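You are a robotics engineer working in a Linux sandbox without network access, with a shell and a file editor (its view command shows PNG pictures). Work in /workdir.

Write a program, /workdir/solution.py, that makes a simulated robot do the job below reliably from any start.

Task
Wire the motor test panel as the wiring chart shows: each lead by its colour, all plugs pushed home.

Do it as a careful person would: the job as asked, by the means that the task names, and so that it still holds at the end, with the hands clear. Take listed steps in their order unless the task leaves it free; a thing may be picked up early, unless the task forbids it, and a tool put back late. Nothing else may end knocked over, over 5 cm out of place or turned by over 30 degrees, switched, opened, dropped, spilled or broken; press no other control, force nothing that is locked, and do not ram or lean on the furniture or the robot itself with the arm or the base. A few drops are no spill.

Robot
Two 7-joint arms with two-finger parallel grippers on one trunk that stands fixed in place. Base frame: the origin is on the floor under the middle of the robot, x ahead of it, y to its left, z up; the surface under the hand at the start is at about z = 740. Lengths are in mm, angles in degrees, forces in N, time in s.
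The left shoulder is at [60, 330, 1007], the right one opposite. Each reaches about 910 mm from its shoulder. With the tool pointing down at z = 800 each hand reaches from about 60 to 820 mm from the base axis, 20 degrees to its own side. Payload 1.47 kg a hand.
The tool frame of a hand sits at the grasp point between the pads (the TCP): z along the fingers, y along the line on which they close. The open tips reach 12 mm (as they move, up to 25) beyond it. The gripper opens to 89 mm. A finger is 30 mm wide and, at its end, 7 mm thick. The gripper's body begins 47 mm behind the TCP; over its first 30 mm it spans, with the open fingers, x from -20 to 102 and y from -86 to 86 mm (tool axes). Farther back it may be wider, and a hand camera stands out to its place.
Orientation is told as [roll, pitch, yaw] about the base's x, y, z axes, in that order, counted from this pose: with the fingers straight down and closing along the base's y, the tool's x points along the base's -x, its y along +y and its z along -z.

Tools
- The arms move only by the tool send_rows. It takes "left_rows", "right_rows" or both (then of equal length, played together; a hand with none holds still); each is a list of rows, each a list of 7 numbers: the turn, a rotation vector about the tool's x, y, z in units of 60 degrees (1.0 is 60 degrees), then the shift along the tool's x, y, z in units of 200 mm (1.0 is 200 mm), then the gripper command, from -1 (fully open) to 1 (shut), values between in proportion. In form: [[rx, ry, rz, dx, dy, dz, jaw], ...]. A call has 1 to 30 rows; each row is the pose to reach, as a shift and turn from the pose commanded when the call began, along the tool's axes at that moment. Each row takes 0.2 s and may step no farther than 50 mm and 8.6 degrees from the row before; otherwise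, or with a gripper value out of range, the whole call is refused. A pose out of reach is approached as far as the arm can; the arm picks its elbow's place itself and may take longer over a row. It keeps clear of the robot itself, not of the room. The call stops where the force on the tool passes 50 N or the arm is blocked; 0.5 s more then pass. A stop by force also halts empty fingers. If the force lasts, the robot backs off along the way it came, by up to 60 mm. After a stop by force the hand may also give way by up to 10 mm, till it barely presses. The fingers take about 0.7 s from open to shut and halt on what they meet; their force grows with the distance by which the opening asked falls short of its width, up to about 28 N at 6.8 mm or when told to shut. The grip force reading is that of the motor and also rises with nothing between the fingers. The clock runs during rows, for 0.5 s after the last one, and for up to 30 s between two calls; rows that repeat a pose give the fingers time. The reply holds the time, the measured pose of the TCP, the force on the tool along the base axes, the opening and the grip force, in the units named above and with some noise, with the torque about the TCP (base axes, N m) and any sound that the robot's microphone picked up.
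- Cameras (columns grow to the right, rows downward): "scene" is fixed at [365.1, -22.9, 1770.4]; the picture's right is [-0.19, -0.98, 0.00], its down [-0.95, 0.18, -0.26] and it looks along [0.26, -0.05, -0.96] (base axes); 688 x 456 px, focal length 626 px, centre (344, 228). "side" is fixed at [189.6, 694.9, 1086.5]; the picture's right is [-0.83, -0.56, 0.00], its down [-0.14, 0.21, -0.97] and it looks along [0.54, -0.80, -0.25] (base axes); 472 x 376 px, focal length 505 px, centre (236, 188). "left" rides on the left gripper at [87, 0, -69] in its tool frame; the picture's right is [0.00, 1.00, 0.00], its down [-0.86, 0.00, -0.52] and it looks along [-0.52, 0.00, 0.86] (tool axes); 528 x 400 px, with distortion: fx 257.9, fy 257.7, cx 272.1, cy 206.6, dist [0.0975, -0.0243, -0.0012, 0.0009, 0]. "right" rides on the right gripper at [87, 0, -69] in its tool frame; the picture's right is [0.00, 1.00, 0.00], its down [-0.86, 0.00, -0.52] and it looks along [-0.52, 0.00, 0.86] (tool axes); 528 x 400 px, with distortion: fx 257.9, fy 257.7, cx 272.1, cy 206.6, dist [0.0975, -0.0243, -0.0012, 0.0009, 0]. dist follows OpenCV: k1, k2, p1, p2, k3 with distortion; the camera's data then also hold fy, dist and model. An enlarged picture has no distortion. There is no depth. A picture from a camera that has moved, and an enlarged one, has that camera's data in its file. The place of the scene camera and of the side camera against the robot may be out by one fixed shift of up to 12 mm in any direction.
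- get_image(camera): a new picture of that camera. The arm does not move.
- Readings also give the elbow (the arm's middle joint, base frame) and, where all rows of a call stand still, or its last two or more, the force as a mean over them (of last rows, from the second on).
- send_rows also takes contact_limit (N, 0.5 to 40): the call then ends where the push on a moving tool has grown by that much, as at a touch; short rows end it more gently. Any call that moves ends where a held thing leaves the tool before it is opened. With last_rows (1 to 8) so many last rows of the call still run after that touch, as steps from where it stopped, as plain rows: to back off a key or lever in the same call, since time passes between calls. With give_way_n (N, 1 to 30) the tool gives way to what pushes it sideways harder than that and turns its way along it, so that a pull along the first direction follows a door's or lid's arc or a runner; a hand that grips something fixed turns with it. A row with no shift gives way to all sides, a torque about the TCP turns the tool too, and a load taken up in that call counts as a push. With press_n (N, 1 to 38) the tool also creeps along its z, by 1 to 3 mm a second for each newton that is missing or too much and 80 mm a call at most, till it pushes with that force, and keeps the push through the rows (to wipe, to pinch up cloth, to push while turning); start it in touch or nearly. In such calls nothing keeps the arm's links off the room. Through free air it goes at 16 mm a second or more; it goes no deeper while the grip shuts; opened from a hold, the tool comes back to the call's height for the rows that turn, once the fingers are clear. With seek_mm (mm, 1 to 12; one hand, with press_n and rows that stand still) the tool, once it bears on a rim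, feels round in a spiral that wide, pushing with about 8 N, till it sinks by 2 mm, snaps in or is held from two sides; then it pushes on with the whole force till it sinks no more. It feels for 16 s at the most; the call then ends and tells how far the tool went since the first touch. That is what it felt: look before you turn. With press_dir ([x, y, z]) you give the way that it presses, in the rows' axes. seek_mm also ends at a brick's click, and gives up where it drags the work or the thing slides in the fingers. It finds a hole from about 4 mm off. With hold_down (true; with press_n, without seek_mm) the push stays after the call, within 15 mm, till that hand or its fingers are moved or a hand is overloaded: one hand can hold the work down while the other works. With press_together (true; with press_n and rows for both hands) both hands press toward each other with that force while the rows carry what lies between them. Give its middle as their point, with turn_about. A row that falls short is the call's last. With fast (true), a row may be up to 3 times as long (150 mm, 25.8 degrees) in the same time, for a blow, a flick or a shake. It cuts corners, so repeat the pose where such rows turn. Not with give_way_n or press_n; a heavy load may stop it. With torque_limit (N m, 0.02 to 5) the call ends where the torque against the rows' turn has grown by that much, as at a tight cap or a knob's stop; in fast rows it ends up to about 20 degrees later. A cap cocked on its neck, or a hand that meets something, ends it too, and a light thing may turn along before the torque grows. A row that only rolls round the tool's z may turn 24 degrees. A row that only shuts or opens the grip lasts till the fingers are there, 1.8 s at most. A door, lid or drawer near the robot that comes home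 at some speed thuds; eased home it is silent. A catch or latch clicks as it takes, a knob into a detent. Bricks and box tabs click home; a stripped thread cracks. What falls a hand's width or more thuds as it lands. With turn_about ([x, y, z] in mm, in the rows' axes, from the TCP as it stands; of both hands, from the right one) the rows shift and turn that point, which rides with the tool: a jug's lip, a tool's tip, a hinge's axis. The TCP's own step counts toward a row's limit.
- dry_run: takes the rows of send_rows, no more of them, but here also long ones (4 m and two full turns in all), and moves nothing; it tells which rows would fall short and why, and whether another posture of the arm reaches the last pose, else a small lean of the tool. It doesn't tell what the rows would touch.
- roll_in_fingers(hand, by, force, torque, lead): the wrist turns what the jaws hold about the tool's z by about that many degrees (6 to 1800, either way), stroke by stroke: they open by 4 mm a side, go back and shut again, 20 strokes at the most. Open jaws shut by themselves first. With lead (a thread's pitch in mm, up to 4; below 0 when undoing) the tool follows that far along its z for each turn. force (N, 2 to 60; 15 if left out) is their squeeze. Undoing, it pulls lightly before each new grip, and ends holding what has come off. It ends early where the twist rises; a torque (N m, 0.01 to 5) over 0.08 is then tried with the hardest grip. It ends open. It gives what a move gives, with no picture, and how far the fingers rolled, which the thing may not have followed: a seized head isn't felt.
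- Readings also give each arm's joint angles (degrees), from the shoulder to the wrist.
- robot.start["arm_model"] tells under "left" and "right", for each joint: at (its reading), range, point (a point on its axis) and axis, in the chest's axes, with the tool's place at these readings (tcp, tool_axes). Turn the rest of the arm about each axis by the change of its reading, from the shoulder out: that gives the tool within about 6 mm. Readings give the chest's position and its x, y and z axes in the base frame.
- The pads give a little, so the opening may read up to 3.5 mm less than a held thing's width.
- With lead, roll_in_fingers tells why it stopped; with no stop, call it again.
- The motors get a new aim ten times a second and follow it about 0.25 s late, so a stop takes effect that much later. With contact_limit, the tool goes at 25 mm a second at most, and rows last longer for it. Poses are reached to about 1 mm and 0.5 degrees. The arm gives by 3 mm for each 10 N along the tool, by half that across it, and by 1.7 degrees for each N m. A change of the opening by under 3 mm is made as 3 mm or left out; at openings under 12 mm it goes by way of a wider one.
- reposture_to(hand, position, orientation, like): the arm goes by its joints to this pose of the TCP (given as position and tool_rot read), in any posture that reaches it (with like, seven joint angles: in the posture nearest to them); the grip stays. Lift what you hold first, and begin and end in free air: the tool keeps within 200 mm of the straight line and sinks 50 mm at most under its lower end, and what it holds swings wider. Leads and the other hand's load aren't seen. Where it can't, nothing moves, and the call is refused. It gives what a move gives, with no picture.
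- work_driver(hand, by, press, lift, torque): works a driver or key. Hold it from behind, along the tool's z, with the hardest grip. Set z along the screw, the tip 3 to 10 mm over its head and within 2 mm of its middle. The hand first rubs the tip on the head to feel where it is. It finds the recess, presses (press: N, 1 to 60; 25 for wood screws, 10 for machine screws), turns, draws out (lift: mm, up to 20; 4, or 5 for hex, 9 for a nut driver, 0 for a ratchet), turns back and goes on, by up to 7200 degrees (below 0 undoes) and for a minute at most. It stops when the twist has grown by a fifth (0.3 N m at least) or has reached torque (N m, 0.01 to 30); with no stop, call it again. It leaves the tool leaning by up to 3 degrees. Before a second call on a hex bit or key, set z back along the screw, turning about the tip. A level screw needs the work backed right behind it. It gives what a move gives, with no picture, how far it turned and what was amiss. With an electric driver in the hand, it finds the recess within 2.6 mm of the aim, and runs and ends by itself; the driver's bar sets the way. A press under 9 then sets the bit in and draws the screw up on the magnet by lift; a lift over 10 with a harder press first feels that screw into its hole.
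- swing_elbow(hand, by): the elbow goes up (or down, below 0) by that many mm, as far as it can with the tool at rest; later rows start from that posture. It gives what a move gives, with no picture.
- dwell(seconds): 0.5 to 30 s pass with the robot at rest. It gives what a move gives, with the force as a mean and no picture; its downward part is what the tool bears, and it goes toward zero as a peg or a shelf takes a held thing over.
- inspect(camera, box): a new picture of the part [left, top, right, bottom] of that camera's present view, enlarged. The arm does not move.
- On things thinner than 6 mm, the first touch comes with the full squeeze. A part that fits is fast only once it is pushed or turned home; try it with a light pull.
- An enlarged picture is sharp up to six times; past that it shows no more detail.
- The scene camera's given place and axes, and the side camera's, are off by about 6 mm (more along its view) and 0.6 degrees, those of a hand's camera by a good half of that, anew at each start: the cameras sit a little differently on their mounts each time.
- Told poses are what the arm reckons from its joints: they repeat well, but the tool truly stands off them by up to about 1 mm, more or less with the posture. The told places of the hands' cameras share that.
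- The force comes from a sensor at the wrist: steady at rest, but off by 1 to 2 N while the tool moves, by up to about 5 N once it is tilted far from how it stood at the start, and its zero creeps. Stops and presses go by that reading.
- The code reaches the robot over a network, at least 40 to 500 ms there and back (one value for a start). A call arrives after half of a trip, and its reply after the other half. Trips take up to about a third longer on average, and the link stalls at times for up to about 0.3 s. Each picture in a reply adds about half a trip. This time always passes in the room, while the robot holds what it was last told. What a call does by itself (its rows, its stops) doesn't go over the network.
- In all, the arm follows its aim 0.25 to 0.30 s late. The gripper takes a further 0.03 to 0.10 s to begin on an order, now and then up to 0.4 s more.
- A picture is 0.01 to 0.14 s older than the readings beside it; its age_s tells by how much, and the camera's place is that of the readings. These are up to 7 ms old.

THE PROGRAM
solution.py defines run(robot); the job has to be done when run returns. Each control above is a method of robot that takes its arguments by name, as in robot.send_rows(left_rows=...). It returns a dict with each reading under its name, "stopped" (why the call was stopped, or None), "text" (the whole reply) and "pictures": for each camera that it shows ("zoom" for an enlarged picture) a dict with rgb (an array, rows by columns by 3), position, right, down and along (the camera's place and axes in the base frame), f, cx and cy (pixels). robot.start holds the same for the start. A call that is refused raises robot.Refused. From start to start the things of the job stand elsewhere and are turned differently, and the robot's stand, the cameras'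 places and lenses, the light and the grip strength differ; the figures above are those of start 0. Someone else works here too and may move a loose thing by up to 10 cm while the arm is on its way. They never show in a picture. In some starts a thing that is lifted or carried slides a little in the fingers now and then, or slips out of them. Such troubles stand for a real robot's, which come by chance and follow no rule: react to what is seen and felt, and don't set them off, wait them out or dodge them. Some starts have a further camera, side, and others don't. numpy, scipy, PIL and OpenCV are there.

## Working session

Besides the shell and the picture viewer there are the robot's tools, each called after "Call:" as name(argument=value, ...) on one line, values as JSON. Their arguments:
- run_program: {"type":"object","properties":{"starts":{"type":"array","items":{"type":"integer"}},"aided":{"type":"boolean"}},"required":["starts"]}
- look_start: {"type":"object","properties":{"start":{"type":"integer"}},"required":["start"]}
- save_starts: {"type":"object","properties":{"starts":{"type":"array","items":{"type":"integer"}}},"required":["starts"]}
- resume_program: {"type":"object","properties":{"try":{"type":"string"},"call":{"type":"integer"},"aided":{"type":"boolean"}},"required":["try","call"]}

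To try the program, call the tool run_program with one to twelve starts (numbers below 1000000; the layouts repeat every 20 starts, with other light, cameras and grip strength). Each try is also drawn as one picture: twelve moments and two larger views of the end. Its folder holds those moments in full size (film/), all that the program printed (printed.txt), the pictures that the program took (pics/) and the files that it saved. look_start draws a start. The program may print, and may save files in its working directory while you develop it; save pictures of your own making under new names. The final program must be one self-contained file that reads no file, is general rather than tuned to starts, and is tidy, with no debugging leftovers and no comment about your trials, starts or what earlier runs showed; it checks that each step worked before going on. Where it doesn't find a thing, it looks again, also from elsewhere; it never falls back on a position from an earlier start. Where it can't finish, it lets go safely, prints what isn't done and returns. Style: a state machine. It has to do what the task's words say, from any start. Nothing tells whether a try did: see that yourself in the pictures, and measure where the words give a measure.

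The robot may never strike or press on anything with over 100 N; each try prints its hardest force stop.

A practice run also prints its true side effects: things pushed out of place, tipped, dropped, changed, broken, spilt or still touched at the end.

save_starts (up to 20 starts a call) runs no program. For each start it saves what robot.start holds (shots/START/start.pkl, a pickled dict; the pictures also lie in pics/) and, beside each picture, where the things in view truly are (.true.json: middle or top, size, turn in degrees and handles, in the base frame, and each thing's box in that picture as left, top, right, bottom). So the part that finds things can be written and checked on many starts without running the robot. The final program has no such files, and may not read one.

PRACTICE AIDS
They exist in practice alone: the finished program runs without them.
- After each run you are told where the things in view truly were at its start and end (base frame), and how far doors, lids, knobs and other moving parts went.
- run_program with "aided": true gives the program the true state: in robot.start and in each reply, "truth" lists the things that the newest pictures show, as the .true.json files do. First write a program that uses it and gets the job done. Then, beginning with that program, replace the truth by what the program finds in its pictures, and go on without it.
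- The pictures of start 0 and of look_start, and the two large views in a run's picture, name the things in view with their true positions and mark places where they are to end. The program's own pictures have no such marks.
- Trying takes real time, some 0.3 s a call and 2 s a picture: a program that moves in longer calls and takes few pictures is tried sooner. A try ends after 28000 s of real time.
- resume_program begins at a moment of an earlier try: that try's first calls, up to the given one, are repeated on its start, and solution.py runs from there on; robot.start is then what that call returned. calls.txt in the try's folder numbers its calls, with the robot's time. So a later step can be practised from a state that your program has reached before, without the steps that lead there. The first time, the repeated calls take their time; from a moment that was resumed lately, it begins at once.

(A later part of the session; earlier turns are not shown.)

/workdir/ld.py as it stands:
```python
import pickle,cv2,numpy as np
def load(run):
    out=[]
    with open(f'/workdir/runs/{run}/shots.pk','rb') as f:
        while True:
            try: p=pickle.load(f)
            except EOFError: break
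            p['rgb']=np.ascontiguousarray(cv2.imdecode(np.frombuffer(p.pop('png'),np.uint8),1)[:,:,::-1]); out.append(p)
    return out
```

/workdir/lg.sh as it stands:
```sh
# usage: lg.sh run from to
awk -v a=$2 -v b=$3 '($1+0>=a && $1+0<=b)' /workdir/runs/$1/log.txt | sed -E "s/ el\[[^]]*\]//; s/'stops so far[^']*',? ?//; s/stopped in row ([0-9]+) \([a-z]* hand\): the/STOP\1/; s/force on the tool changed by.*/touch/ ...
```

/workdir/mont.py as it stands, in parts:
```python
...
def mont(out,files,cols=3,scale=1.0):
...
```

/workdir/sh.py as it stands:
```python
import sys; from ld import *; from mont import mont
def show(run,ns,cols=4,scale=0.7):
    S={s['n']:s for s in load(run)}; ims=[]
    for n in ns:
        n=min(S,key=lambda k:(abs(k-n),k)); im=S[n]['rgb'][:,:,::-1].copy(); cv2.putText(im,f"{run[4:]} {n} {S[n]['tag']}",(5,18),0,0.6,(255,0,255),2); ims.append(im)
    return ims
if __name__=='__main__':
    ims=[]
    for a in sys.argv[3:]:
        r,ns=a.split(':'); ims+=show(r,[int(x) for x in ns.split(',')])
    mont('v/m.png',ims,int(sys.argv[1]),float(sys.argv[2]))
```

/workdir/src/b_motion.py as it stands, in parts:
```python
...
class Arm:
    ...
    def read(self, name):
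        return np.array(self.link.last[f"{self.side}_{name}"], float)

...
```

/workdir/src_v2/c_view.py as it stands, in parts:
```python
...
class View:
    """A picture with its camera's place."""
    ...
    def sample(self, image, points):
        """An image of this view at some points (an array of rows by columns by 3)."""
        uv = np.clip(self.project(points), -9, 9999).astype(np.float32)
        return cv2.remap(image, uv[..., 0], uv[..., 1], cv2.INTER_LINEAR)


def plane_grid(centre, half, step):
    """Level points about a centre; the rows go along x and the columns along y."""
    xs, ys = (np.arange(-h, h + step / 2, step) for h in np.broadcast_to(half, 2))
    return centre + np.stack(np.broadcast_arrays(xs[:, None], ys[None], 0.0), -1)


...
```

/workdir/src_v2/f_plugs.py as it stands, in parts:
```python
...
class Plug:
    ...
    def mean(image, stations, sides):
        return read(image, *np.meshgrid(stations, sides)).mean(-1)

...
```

```bash
cd /workdir && cat > an1.py <<'EOF'
import re,sys,glob,numpy as np
np.set_printoptions(precision=1,suppress=True,linewidth=200)
rows=[]
def vec(s): return np.array([float(x) for x in s.split()])
for d in sorted(glob.glob(f'runs/{sys.argv[1]}_*')):
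    st=None; r={}
    for l in open(d+'/notes.txt'):
        if l.startswith('--'): st=l.split()[3]; n=l.split()[2]
        if l.startswith('   panel'): pz=vec(re.search(r'\[(.*?)\]',l)[1])[2]
        if l.startswith('   plan'): r=dict(run=d[9:],pz=pz,a=int(re.search(r'angle=(\d+)',l)[1]),arm=l.split()[1][0],probes=[])
        if l.startswith('   refit'): r['pitch']=int(re.search(r' p(-?\d+)',l)[1])
        if l.startswith('   down'): r['short']=(l.split()[2][0],float(l.split()[4]))
        if l.startswith('   gap'): r['gap']=float(l.split()[1])
        if l.startswith('   carry cost'): r['h']=float(l.split()[5])
        if l.startswith('   hold') and st=='ENTER' and 'err' in l and 'e' not in r:
            e=vec(re.search(r'err \[(.*?)\]',l)[1]); h=np.radians(r['h']); r['e']=np.array([e[0]*np.cos(h)+e[1]*np.sin(h),-e[0]*np.sin(h)+e[1]*np.cos(h),e[2]]); r['n']=n
            r['sc']=l.split()[1]; r['tilt']=l.split()[-1]; r['free']=re.search(r'free (\S+ \[.*?\] a\S+)',l)[1]; rows.append(r)
        if l.startswith('   collar'): r.setdefault('col',[]).append(float(l.split()[4]))
        if l.startswith('   hole'): r['hole']=l.split()[2]
        if l.startswith('   probe'):
            t=','.join(l.split()[1:3])
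            if t not in r['probes']: r['probes'].append(t)
            r['last']=vec(re.search(r'at \[(.*?)\]',l)[1])
        if l.startswith('   push'): r['in']=1
for a in (35,45,55):
    R=[r for r in rows if r['a']==a]
    E=np.array([r['e'] for r in R]); print('angle',a,len(R),'err out/side/z median',np.median(E,0),'mad',np.median(np.abs(E-np.median(E,0)),0),'short',np.median([r['short'][1] for r in R]),'touched',np.mean([r['short'][0]=='T' for r in R]).round(2),'collar',np.median([r['col'][0] for r in R if 'col' in r]), 'probes',[len(r['probes']) for r in R if len(r['probes'])>1])
for r in rows:
    if len(r['probes'])>1 or 'in' not in r or len(r.get('col',[]))>1: print(r['run'],r['n'],r['arm'],r['a'],'p',r['pitch'],r['short'],r['gap'],'e',r['e'],r['sc'],'tilt',r['tilt'],'free',r['free'],r.get('col'),len(r['probes']),r.get('in'))
print({r['run']:r['pz'] for r in rows})
EOF
python3 an1.py 018
```

```text
angle 35 51 err out/side/z median [-0.  -0.1 -0.2] mad [0.7 0.5 0.5] short -2.0 touched 0.59 collar 0.1 probes [2, 2, 2, 2, 2]
angle 45 24 err out/side/z median [ 0.6 -0.1 -0.2] mad [0.8 0.3 0.5] short -2.1500000000000004 touched 0.5 collar 0.05 probes [13, 2, 2, 2]
angle 55 21 err out/side/z median [ 0.9 -0.  -0.3] mad [0.9 0.4 0.4] short -2.1 touched 0.57 collar 0.3 probes [2, 8, 3, 2, 2, 2, 2]
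start0 #73 r 35 p -2 ('F', -2.8) 11.5 e [ 2.5 -0.6  1.7] 0.85 tilt 0 free 0.85 [ 0.3 -0.1  1.4] a36 [1.0] 2 1
start0 #400 l 35 p -4 ('F', -2.2) 11.5 e [ 1.4 -1.2  0.1] 0.45 tilt 4 free 0.58 [ 1.4 -0.6  9.6] a24 [-3.5, -2.2] 2 1
start0 #650 r 55 p 2 ('F', -3.4) 11.5 e [ 2.5 -0.5  0.4] 0.82 tilt 1 free 0.83 [ 0.  -0.8  2.1] a56 [0.7] 2 1
start1 #339 r 55 p 0 ('T', 0.7) 11.5 e [ 4.  -0.5 -0.9] 0.84 tilt 1 free 0.85 [-0.5  0.2  3.7] a53 [0.1] 8 1
start12 #390 r 45 p -6 ('F', -2.1) 11.7 e [0.6 0.7 0.4] 0.81 tilt 5 free 0.81 [-0.2  0.2  2.3] a43 [0.6] 13 None
start12 #1091 l 35 p 0 ('F', -3.2) 11.7 e [ 1.1 -0.3  2. ] 0.79 tilt 1 free 0.80 [0.4 0.9 0.1] a38 [0.8] 2 1
start13 #433 l 35 p -1 ('T', -0.7) 11.6 e [ 0.4 -0.7 -0.2] 0.76 tilt 1 free 0.76 [-0.1  0.7  0.1] a38 [3.6, 0.5] 1 1
start2 #576 l 55 p 0 ('T', -1.8) 11.6 e [ 0.1 -0.5 -0.7] 0.79 tilt 5 free 0.80 [ 0.3  0.1 -1.5] a53 [-0.3] 3 1
start3 #560 r 35 p -1 ('F', -2.9) 12.3 e [1.5 0.6 0.4] 0.68 tilt 1 free 0.66 [0.1 0.3 0.4] a36 [0.8] 2 1
start7 #283 l 55 p -1 ('F', -3.3) 11.5 e [ 3.5  0.2 -0.8] 0.73 tilt 1 free 0.74 [-0.3 -0.2  1.5] a54 [-0.2] 2 1
start7 #735 r 55 p 0 ('F', -3.5) 11.5 e [ 2.9  0.4 -1.1] 0.72 tilt 0 free 0.70 [-0.2  0.2  2.5] a55 [-0.8] 2 1
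start7 #1104 l 45 p -1 ('F', -2.9) 11.5 e [2.1 0.  1.1] 0.78 tilt 1 free 0.78 [0.2 0.4 0.1] a46 [0.1] 2 1
start9 #231 l 45 p 1 ('T', 1.7) 11.5 e [ 3.5  0.1 -0.8] 0.68 tilt 1 free 0.69 [0.1 0.3 2.3] a45 [0.4] 2 1
start9 #670 r 35 p -1 ('T', 0.7) 11.5 e [2.5 0.6 0.6] 0.80 tilt 1 free 0.80 [1.1 0.3 1.8] a36 [0.5] 2 1
start9 #746 l 45 p -5 ('F', -2.1) 11.5 e [ 0.5 -0.1 -0.3] 0.81 tilt 4 free 0.81 [-1.5  0.6  0. ] a41 [1.3] 2 1
start9 #1025 r 55 p 1 ('F', -2.9) 11.5 e [2.2 0.4 0.6] 0.80 tilt 1 free 0.79 [-0.6  0.2  2.6] a52 [0.9] 2 1
start9 #1131 r 55 p -3 ('T', -1.1) 11.5 e [-0.6  0.6 -0.1] 0.83 tilt 2 free 0.83 [-0.2 -0.3 -0.9] a55 [0.3] 2 1
{'start0': np.float64(784.9), 'start1': np.float64(784.1), 'start12': np.float64(784.9), 'start13': np.float64(784.2), 'start2': np.float64(784.6), 'start3': np.float64(784.7), 'start4': np.float64(784.3), 'start5': np.float64(785.2), 'start7': np.float64(785.1), 'start9': np.float64(784.5)}
```

```bash
cd /workdir && python3 sh.py 4 0.62 018_start12:391,392,410,440 018_start0:389,395,401,402; awk '/#390 ENTER/,/PUT_BACK/' runs/018_start12/notes.txt | cut -c1-150 | awk 'NR<16'; awk '/#381 TAKE|#382 TAKE|#380 TAKE|#379 TAKE/,/PUSH/' runs/018_start0/notes.txt | cut -c1-170 | head -16
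```

```text
-- 729s #390 ENTER black [1318]
   hold 0.81 moved [-0.5  0.1 -0. ] free 0.81 [-0.2  0.2  2.3] a43 at [489.2  -1.6 862.4] h-116 p-90 err [-0.8  0.4  0.4] tilt 5
   hole from 1: [-0.2  0.3 -0.4]
   collar: touched True at 0.6 abs 785.2 F [-0.9  0.9 -1.9]
   stir free True radii 11..11
   probe 0 0: at [ 0.4 -0.3  1.2] F [ 0.  -0.3  0.5]
   probe 0 0: at [ 0.4 -0.2  1.2] F [-1.8 -1.   6.2]
   probe 0 0: at [ 0.4 -0.2  1.2] F [-1.5 -0.3  9.3]
   probe 2.6 0: at [-0.7  2.7 -2.5] F [-0.5 -0.1  1.8]
   probe 2.6 0: at [-0.9  2.7 -3.1] F [-1.4 -0.9  5.8]
   probe 2.6 0: at [-0.8  2.6 -3.4] F [-0.7 -0.7  7.4]
   probe -2.6 0: at [-0.1 -2.8  1.3] F [ 0.1 -0.1  0.3]
   probe -2.6 0: at [-0.  -2.8  1.3] F [-2.  -0.8  6. ]
   probe -2.6 0: at [ 0.1 -2.8  1.2] F [-3.1 -1.4 10.1]
   probe 1.3 2: at [2.2 1.5 1.2] F [ 0.  -0.2  0.4]
-- 703s #380 TAKE black [1001]
   refit 0.82 moved [-1.8 -0.2 -0.6] flat True at [547.1 233.  745.9] h117 p-4 err [ 0.1  1.  -1.1] tilt 85
   down: touched False short -2.2 off [ 0.1 -0.2 -2.2]
   gap 11.5
   hold 0.75 moved [0.  0.7 0.1] free 0.75 [0.4 0.8 2. ] a32 at [547.2 234.2 790.9] h117 p-0 err [ 1.2  1.2 -0.1] tilt 85
-- 734s #394 CARRY black [1029]
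   carry cost 0.2 to heading 90 top 879
-- 752s #400 ENTER black [1071]
   hold 0.45 moved [ 0.3 -1.1  0. ] free 0.58 [ 1.4 -0.6  9.6] a24 at [690.2  -8.6 837.1] h-176 p-88 err [1.2 1.4 0.1] tilt 4
   hole from 2: [ 1.1  0.4 -0.6]
   collar: touched False at -3.5 abs 780.8 F [1.3 0.5 0.4]
   collar: touched True at -2.2 abs 782.1 F [0.2 0.2 1.9]
   stir free True radii 11..11
   probe 0 0: at [ 0.2 -0.1 -2.4] F [ 0.2 -0.3  0.6]
   probe 0 0: at [ 0.2 -0.1 -2.4] F [-1.3  0.4  4.5]
   probe 0 0: at [ 0.3 -0.  -2.5] F [-1.4  0.7  8.1]
```

View /workdir/v/m.png

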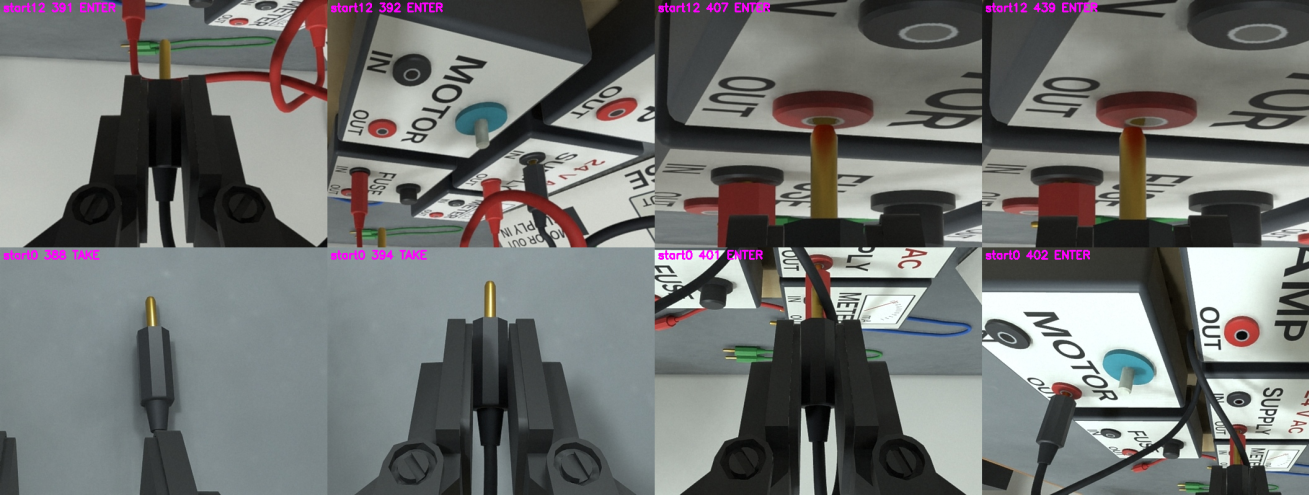

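```bash
cd /workdir && cat >> an1.py <<'EOF'
X=[];
for r in rows:
    m=re.match(r'(\S+) \[(.*?)\] a(\S+)',r['free']); v=vec(m[2])
    if float(r['sc'])>0.6: X.append((r['a'],v[2],r['e'][0],r['short'][0]=='T',r['short'][1],int(m[3])-r['a'],r['pitch'],int(r['tilt'])))
X=np.array(X,float)
for a in (35,45,55):
    x=X[X[:,0]==a]; A=np.column_stack([x[:,1],np.ones(len(x))]); c=np.linalg.lstsq(A,x[:,2],rcond=None)[0]
    print(a,'free across mean/sd',x[:,1].mean().round(2),x[:,1].std().round(2),'slope',c.round(2),'sd e',x[:,2].std().round(2),'resid',(x[:,2]-A@c).std().round(2),'e touched',x[x[:,3]==1,2].mean().round(2),x[x[:,3]==1,2].std().round(2),'untouched',x[x[:,3]==0,2].mean().round(2))
print('tilt>=3:',X[X[:,7]>=3][:,[0,5,6,7]].tolist())
t=X[X[:,3]==1]; print('touched: short vs e',np.polyfit(t[:,4],t[:,2],1), t[t[:,4]>-0.3][:,[0,4,2]].tolist())
EOF
python3 an1.py 018 | tail -5; cat common.py
```

```text
35 free across mean/sd -0.39 1.38 slope [0.3 0.4] sd e 1.11 resid 1.02 e touched -0.33 0.86 untouched 1.13
45 free across mean/sd -1.41 2.26 slope [0.1 0.9] sd e 1.09 resid 1.04 e touched 0.15 1.15 untouched 1.35
55 free across mean/sd 0.95 1.59 slope [0.6 0.6] sd e 1.25 resid 0.86 e touched 0.59 1.16 untouched 1.98
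tilt>=3: [[55.0, 1.0, -3.0, 4.0], [35.0, 2.0, -1.0, 3.0], [35.0, 0.0, -4.0, 3.0], [45.0, -2.0, -6.0, 5.0], [55.0, -2.0, -1.0, 3.0], [45.0, 10.0, -1.0, 3.0], [55.0, -2.0, 0.0, 5.0], [45.0, 4.0, -3.0, 3.0], [45.0, -2.0, -4.0, 3.0], [45.0, 3.0, 2.0, 3.0], [45.0, -4.0, -5.0, 4.0], [45.0, -2.0, -4.0, 3.0]]
touched: short vs e [0.8 1.2] [[55.0, 0.7, 4.018994732217786], [45.0, 1.7, 3.515314169179278], [35.0, 0.7, 2.5454482671904337]]
import sys,pickle,time,glob; sys.path.insert(0,'/workdir')
from ld import *; from mont import mont
import os
PARTS=[f for f in sorted(glob.glob('/workdir/src/[a-w]_*.py'))]
exec(''.join(open(f).read() for f in PARTS))
np.set_printoptions(precision=2,suppress=True,linewidth=200)
def calviews(run,tags):
    pose,m,_=pickle.load(open('/workdir/cal.pk','rb'))[run]; out=[]
    for s in load(run):
        if s['tag'] in tags:
            v=View(s,m[s['cam']]); v.side=s['cam']; v.s=s; h=v.side
            v.tool=(np.array(s['read'][h+'_position']),Rotation.from_euler('xyz',s['read'][h+'_tool_rot'],degrees=True).as_matrix()@HAND_DOWN); v.gap=s['read'][h+'_finger_gap']
            out.append(v)
    return Panel(*pose),out
RUNS=sorted(r.split('/')[-1] for r in glob.glob('/workdir/runs/01[01]_*'))

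import re
def runcal(run):
    t=[l for l in open(f'/workdir/runs/{run}/printed.txt') if l.startswith('   panel')][0]
    a=re.findall(r'array\(\[(.*?)\]\)',t)
    return Panel(*map(float,re.search(r'\[(.*?)\]',t)[1].split())),{s:np.array([float(x) for x in m.split(',')]) for s,m in zip(('left','right'),a)}
def stitch(four,M):
    size=np.array([1056,800]); focal=2.08*258; centre=2*np.array([271.6,206.1]); canvas=np.zeros((800,1056,3),np.uint8)
    for s in four:
        view=View(s,M[s['cam']]); scale=focal/view.focal[0]
        cv2.warpAffine(view.rgb,np.column_stack([np.eye(2)*scale,centre-scale*view.centre]),canvas.shape[1::-1],canvas,borderMode=cv2.BORDER_TRANSPARENT)
    view.rgb,view.focal,view.centre=canvas,np.full(2,focal),centre; view.n=four[0]['n']; view.side=four[0]['cam']
    return view
```

```bash
cd /workdir && python3 - <<'EOF'
import glob,re,numpy as np
for d in sorted(glob.glob('runs/018_*')):
    st=None
    for l in open(d+'/notes.txt'):
        if l.startswith('--'): st=l.split()[3]; n=l.split()[2]
        if l.startswith('   hold'):
            v=[float(x) for x in re.search(r'moved \[(.*?)\]',l)[1].split()]
            sc=float(l.split()[1]); fr=float(re.search(r'free (\S+)',l)[1])
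            if st=='ENTER' and (abs(v[0])>1.5 or sc<0.62 or fr>sc+0.05): print(d[9:],n,re.sub(r' at \[.*?\]','',l.strip())[:150])
EOF
grep -h -B3 -A3 "thud" runs/018_start4/notes.txt | cut -c1-200 | head -9; sh lg.sh 018_start4 786 791
```

```text
start0 #400 hold 0.45 moved [ 0.3 -1.1  0. ] free 0.58 [ 1.4 -0.6  9.6] a24 h-176 p-88 err [1.2 1.4 0.1] tilt 4
start0 #549 hold 0.60 moved [ 0.2 -0.1  0.1] free 0.60 [ 0.3 -0.2 -0.9] a38 h-108 p-90 err [ 1.3 -0.  -0.2] tilt 0
start2 #1148 hold 0.81 moved [ 1.6 -0.1 -0.1] free 0.81 [ 1.6 -0.1 -2.4] a49 h95 p-90 err [ 0.3 -0.  -0.1] tilt 3
start5 #421 hold 0.76 moved [-0.4  0.6  0.1] free 0.82 [0.1 0.4 4.5] a28 h118 p-90 err [0.2 0.7 0.8] tilt 0
   hold 0.82 moved [-0.6  0.1 -0.1] free 0.83 [-1.7 -0.2 -3.2] a32 at [394.1  36.5 790.5] h-148 p0 err [-0.9 -0.5 -0.5] tilt 87
-- 1454s #784 CARRY yellow [2416]
   carry cost 2.0 to heading -135 top 1149
      * 789 heard: thud
-- 1496s #794 ENTER yellow [2535]
   hold 0.80 moved [ 0.5 -0.1  0. ] free 0.80 [ 0.2 -0.2 -0.4] a34 at [ 539.5 -150.5  837.5] h-1 p-90 err [ 0.5  0.5 -1.5] tilt 2
   hole from 1: [ 0.2 -0.3 -0. ]
--
   hold 0.86 moved [ 0.1  0.2 -0. ] free 0.86 [ 0.   0.2 -1.1] a46 at [ 432.1 -286.2  791. ] h-111 p0 err [-0.9 -1.2 -0. ] tilt 90
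786 t=1460.1 repo l [406.9, 44.1, 920.9] [-0.1, 39.1, 34.3] F[ 0.8 0.5 -1.4] g11.9 q[ 141 -36 -106 113 2 71 -111] like_err 4 
787 t=1466.8 send l [370.3, 59.7, 1064.2] [-0.1, 15.1, 37.2] F[ 0.1 0.3 -0.8] g11.9 q[103 -22 -59 112 -4 82 -96] {cl: 7} 
788 t=1471.5 send l [328.1, 82.4, 1149.4] [0.4, -10.4, 41.4] F[ 0.8 0.1 -1.2] g11.9 q[ 95 -25 -33 106 -23 98 -76] {cl: 7} 
789 t=1473.7 send l [298.8, 101.2, 1139.7] [0.1, -30.3, 44.2] F[ 0.9 0.5 -0.8] g11.9 q[ 93 -25 -20 114 -35 104 -64] {cl: 7} ['heard: thud']
790 t=1477.2 send l [316.3, 80.3, 1082.1] [0.1, -34.8, 44.7] F[ 0.6 0.5 -0.6] g11.9 q[ 93 -20 -22 120 -38 96 -60] {cl: 7} 
791 t=1484.0 send l [397.4, -14.9, 998.3] [0.3, -35.3, 45.1] F[ 0.8 0.4 -0.7] g11.9 q[ 87 8 -28 107 -31 78 -65] {cl: 7} 
```

```bash
cd /workdir && cat > sc.py <<'EOF'
# crop scene pictures round the panel: sc.py cols scale run:n,n ...
import sys; from ld import *; from mont import mont
exec(open('common.py').read().split('def calviews')[0])
import re
ims=[]
for a in sys.argv[3:]:
    r,ns=a.split(':'); S=[s for s in load(r) if s['cam']=='scene']
    t=[l for l in open(f'runs/{r}/notes.txt') if l.startswith('   panel')]
    c=[float(x) for x in re.search(r'\[(.*?)\]',t[0])[1].split()] if t else [590,0,785]
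    for n in map(int,ns.split(',')):
        s=min(S,key=lambda s:abs(s['n']-n)); v=View(s)
        g=plane_grid(np.array([c[0]-60,c[1]-20,760.]),(260,400),1.25)[::-1,::-1].copy()
        im=v.sample(s['rgb'],g)[:,:,::-1].copy(); cv2.putText(im,f"{r[4:]} {s['n']} {s['tag']}",(5,18),0,0.6,(255,0,255),2); ims.append(im)
mont('v/m.png',ims,int(sys.argv[1]),float(sys.argv[2]))
EOF
python3 sc.py 3 0.8 018_start4:290,650,1054 018_start5:590,835 018_start9:345
```

```text
===== 3Traceback (most recent call last):
  File "/workdir/sc.py", line 3, in <module>
    exec(open('common.py').read().split('def calviews')[0])
    ~~~~^^^^^^^^^^^^^^^^^^^^^^^^^^^^^^^^^^^^^^^^^^^^^^^^^^^
  File "<string>", line 5, in <module>
  File "<string>", line 14, in <module>
    from ._optimize import *
    from scipy.linalg import cholesky, issymmetric, LinAlgError
    from ._cythonized_array_utils import *
  File "scipy/linalg/_cythonized_array_utils.pyx", line 11, in init scipy.linalg._cythonized_array_utils
    from scipy._lib._array_api import (Array, array_namespace, is_lazy_array,
                                       is_numpy, is_marray, xp_result_device,
                                       xp_size, xp_result_type)
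    from scipy._lib.array_api_compat import (
    ...<11 lines>...
    )
    from numpy import *  # noqa: F403  # pyright: ignore[reportWildcardImportFromLibrary]
    ^^^^^^^^^^^^^^^^^^^
  File "<frozen importlib._bootstrap>", line 1418, in _handle_fromlist
  File "<frozen importlib._bootstrap>", line 1420, in _handle_fromlist
    import numpy.f2py as f2py
    from . import diagnose, f2py2e
    from . import (
    ...<8 lines>...
    )
    from .crackfortran import markoutercomma
    from pathlib import Path
    from ._local import *
    import ntpath
  File "<frozen importlib._bootstrap>", line 1360, in _find_and_load
  File "<frozen importlib._bootstrap>", line 1331, in _find_and_load_unlocked
  File "<frozen importlib._bootstrap>", line 935, in _load_unlocked
  File "<frozen importlib._bootstrap>", line 1176, in exec_module
  File "<frozen ntpath>", line 172, in <module>
  File "/workdir/nt.py", line 5, in <module>
    for l in open(f'/workdir/runs/{run}/notes.txt'):
             ~~~~^^^^^^^^^^^^^^^^^^^^^^^^^^^^^^^^^^
FileNotFoundError: [Errno 2] No such file or directory: '/workdir/runs/3/notes.txt'
```

View /workdir/v/m.png

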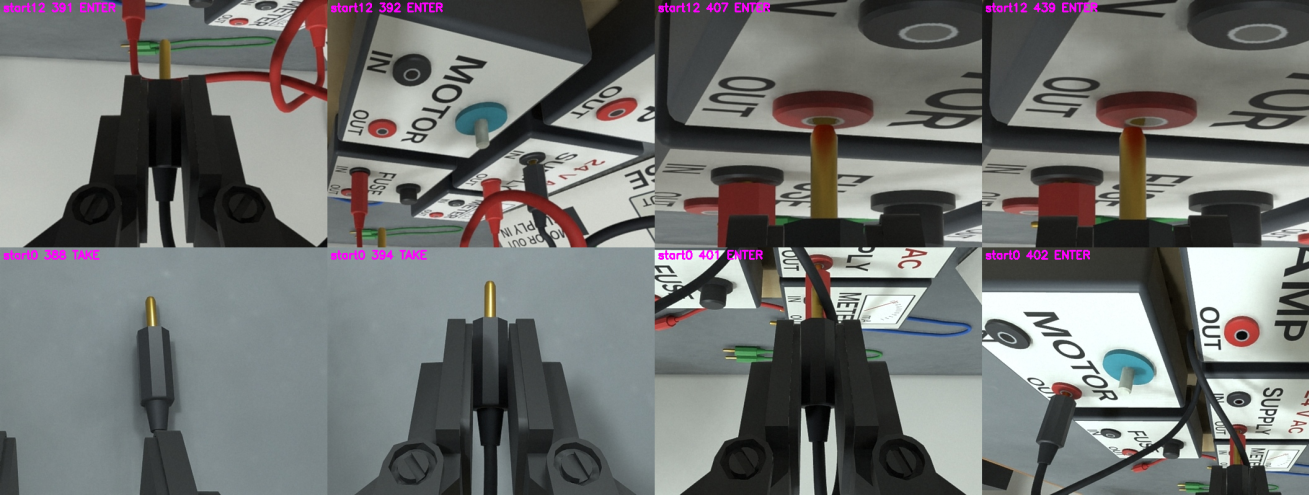

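```bash
cd /workdir && mv nt.py story.py && rm -rf __pycache__/nt* && python3 sc.py 3 0.8 018_start4:290,650,1054 018_start5:590,835 018_start9:345 2>&1 | tail -3
```

```text
(no output)
```

View /workdir/v/m.png

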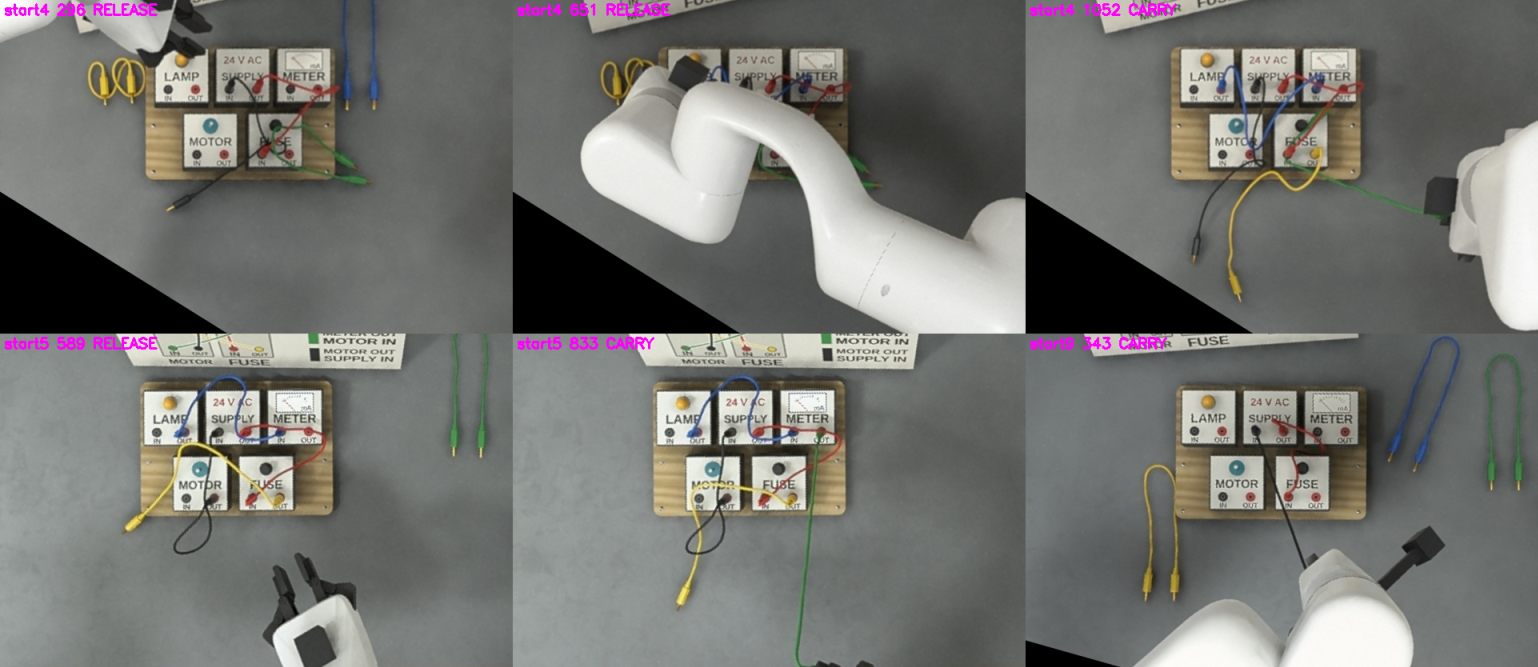

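```bash
cd /workdir && python3 - <<'EOF'
import cv2,numpy as np,pickle
from ld import *; from mont import mont
S=load('018_start4'); ims=[]
st=pickle.load(open('shots/4/start.pkl','rb')); ims.append(cv2.resize(st['pictures']['scene']['rgb'][40:400,250:688,::-1],None,fx=1.2,fy=1.2))
for s in S:
    if s['cam']=='scene' and s['n']<200: ims.append(cv2.resize(s['rgb'][40:400,250:688,::-1],None,fx=1.2,fy=1.2)); print(s['n'])
mont('v/m.png',ims,3,1.0)
EOF
python3 story.py 018_start4 | sed -n 3,4p; sh lg.sh 018_start4 1049 1051
```

```text
114
176
#44 red: r a35 c2.3(1.4) [455, -260, 747] h170 SUPPLY OUT (415,-369, -130); seat -4.5 OK -4.9 
#114 red: r a35 c0.2(0.0) [459, -215, 746] h138 FUSE IN; seat -5.0 OK -3.8 
1049 inspect 'right', 'box': [164, 188, 375, 348]} [TAKE]
1050 t=1943.2 send r [460.6, -254.7, 918.9] [0.2, 28.7, 76.1] F[ 1.5 1.5 -1.5] g11.6 q[ -4 5 28 120 -25 76 139] {cl: 7} 
1051 t=1949.3 send r [420.9, -262.6, 1038.2] [-0.1, 9.5, 83.3] F[ 0.5 0.8 -1.3] g11.6 q[ -9 -21 21 124 -2 78 108] {cl: 7} ['STOP4 touch
```

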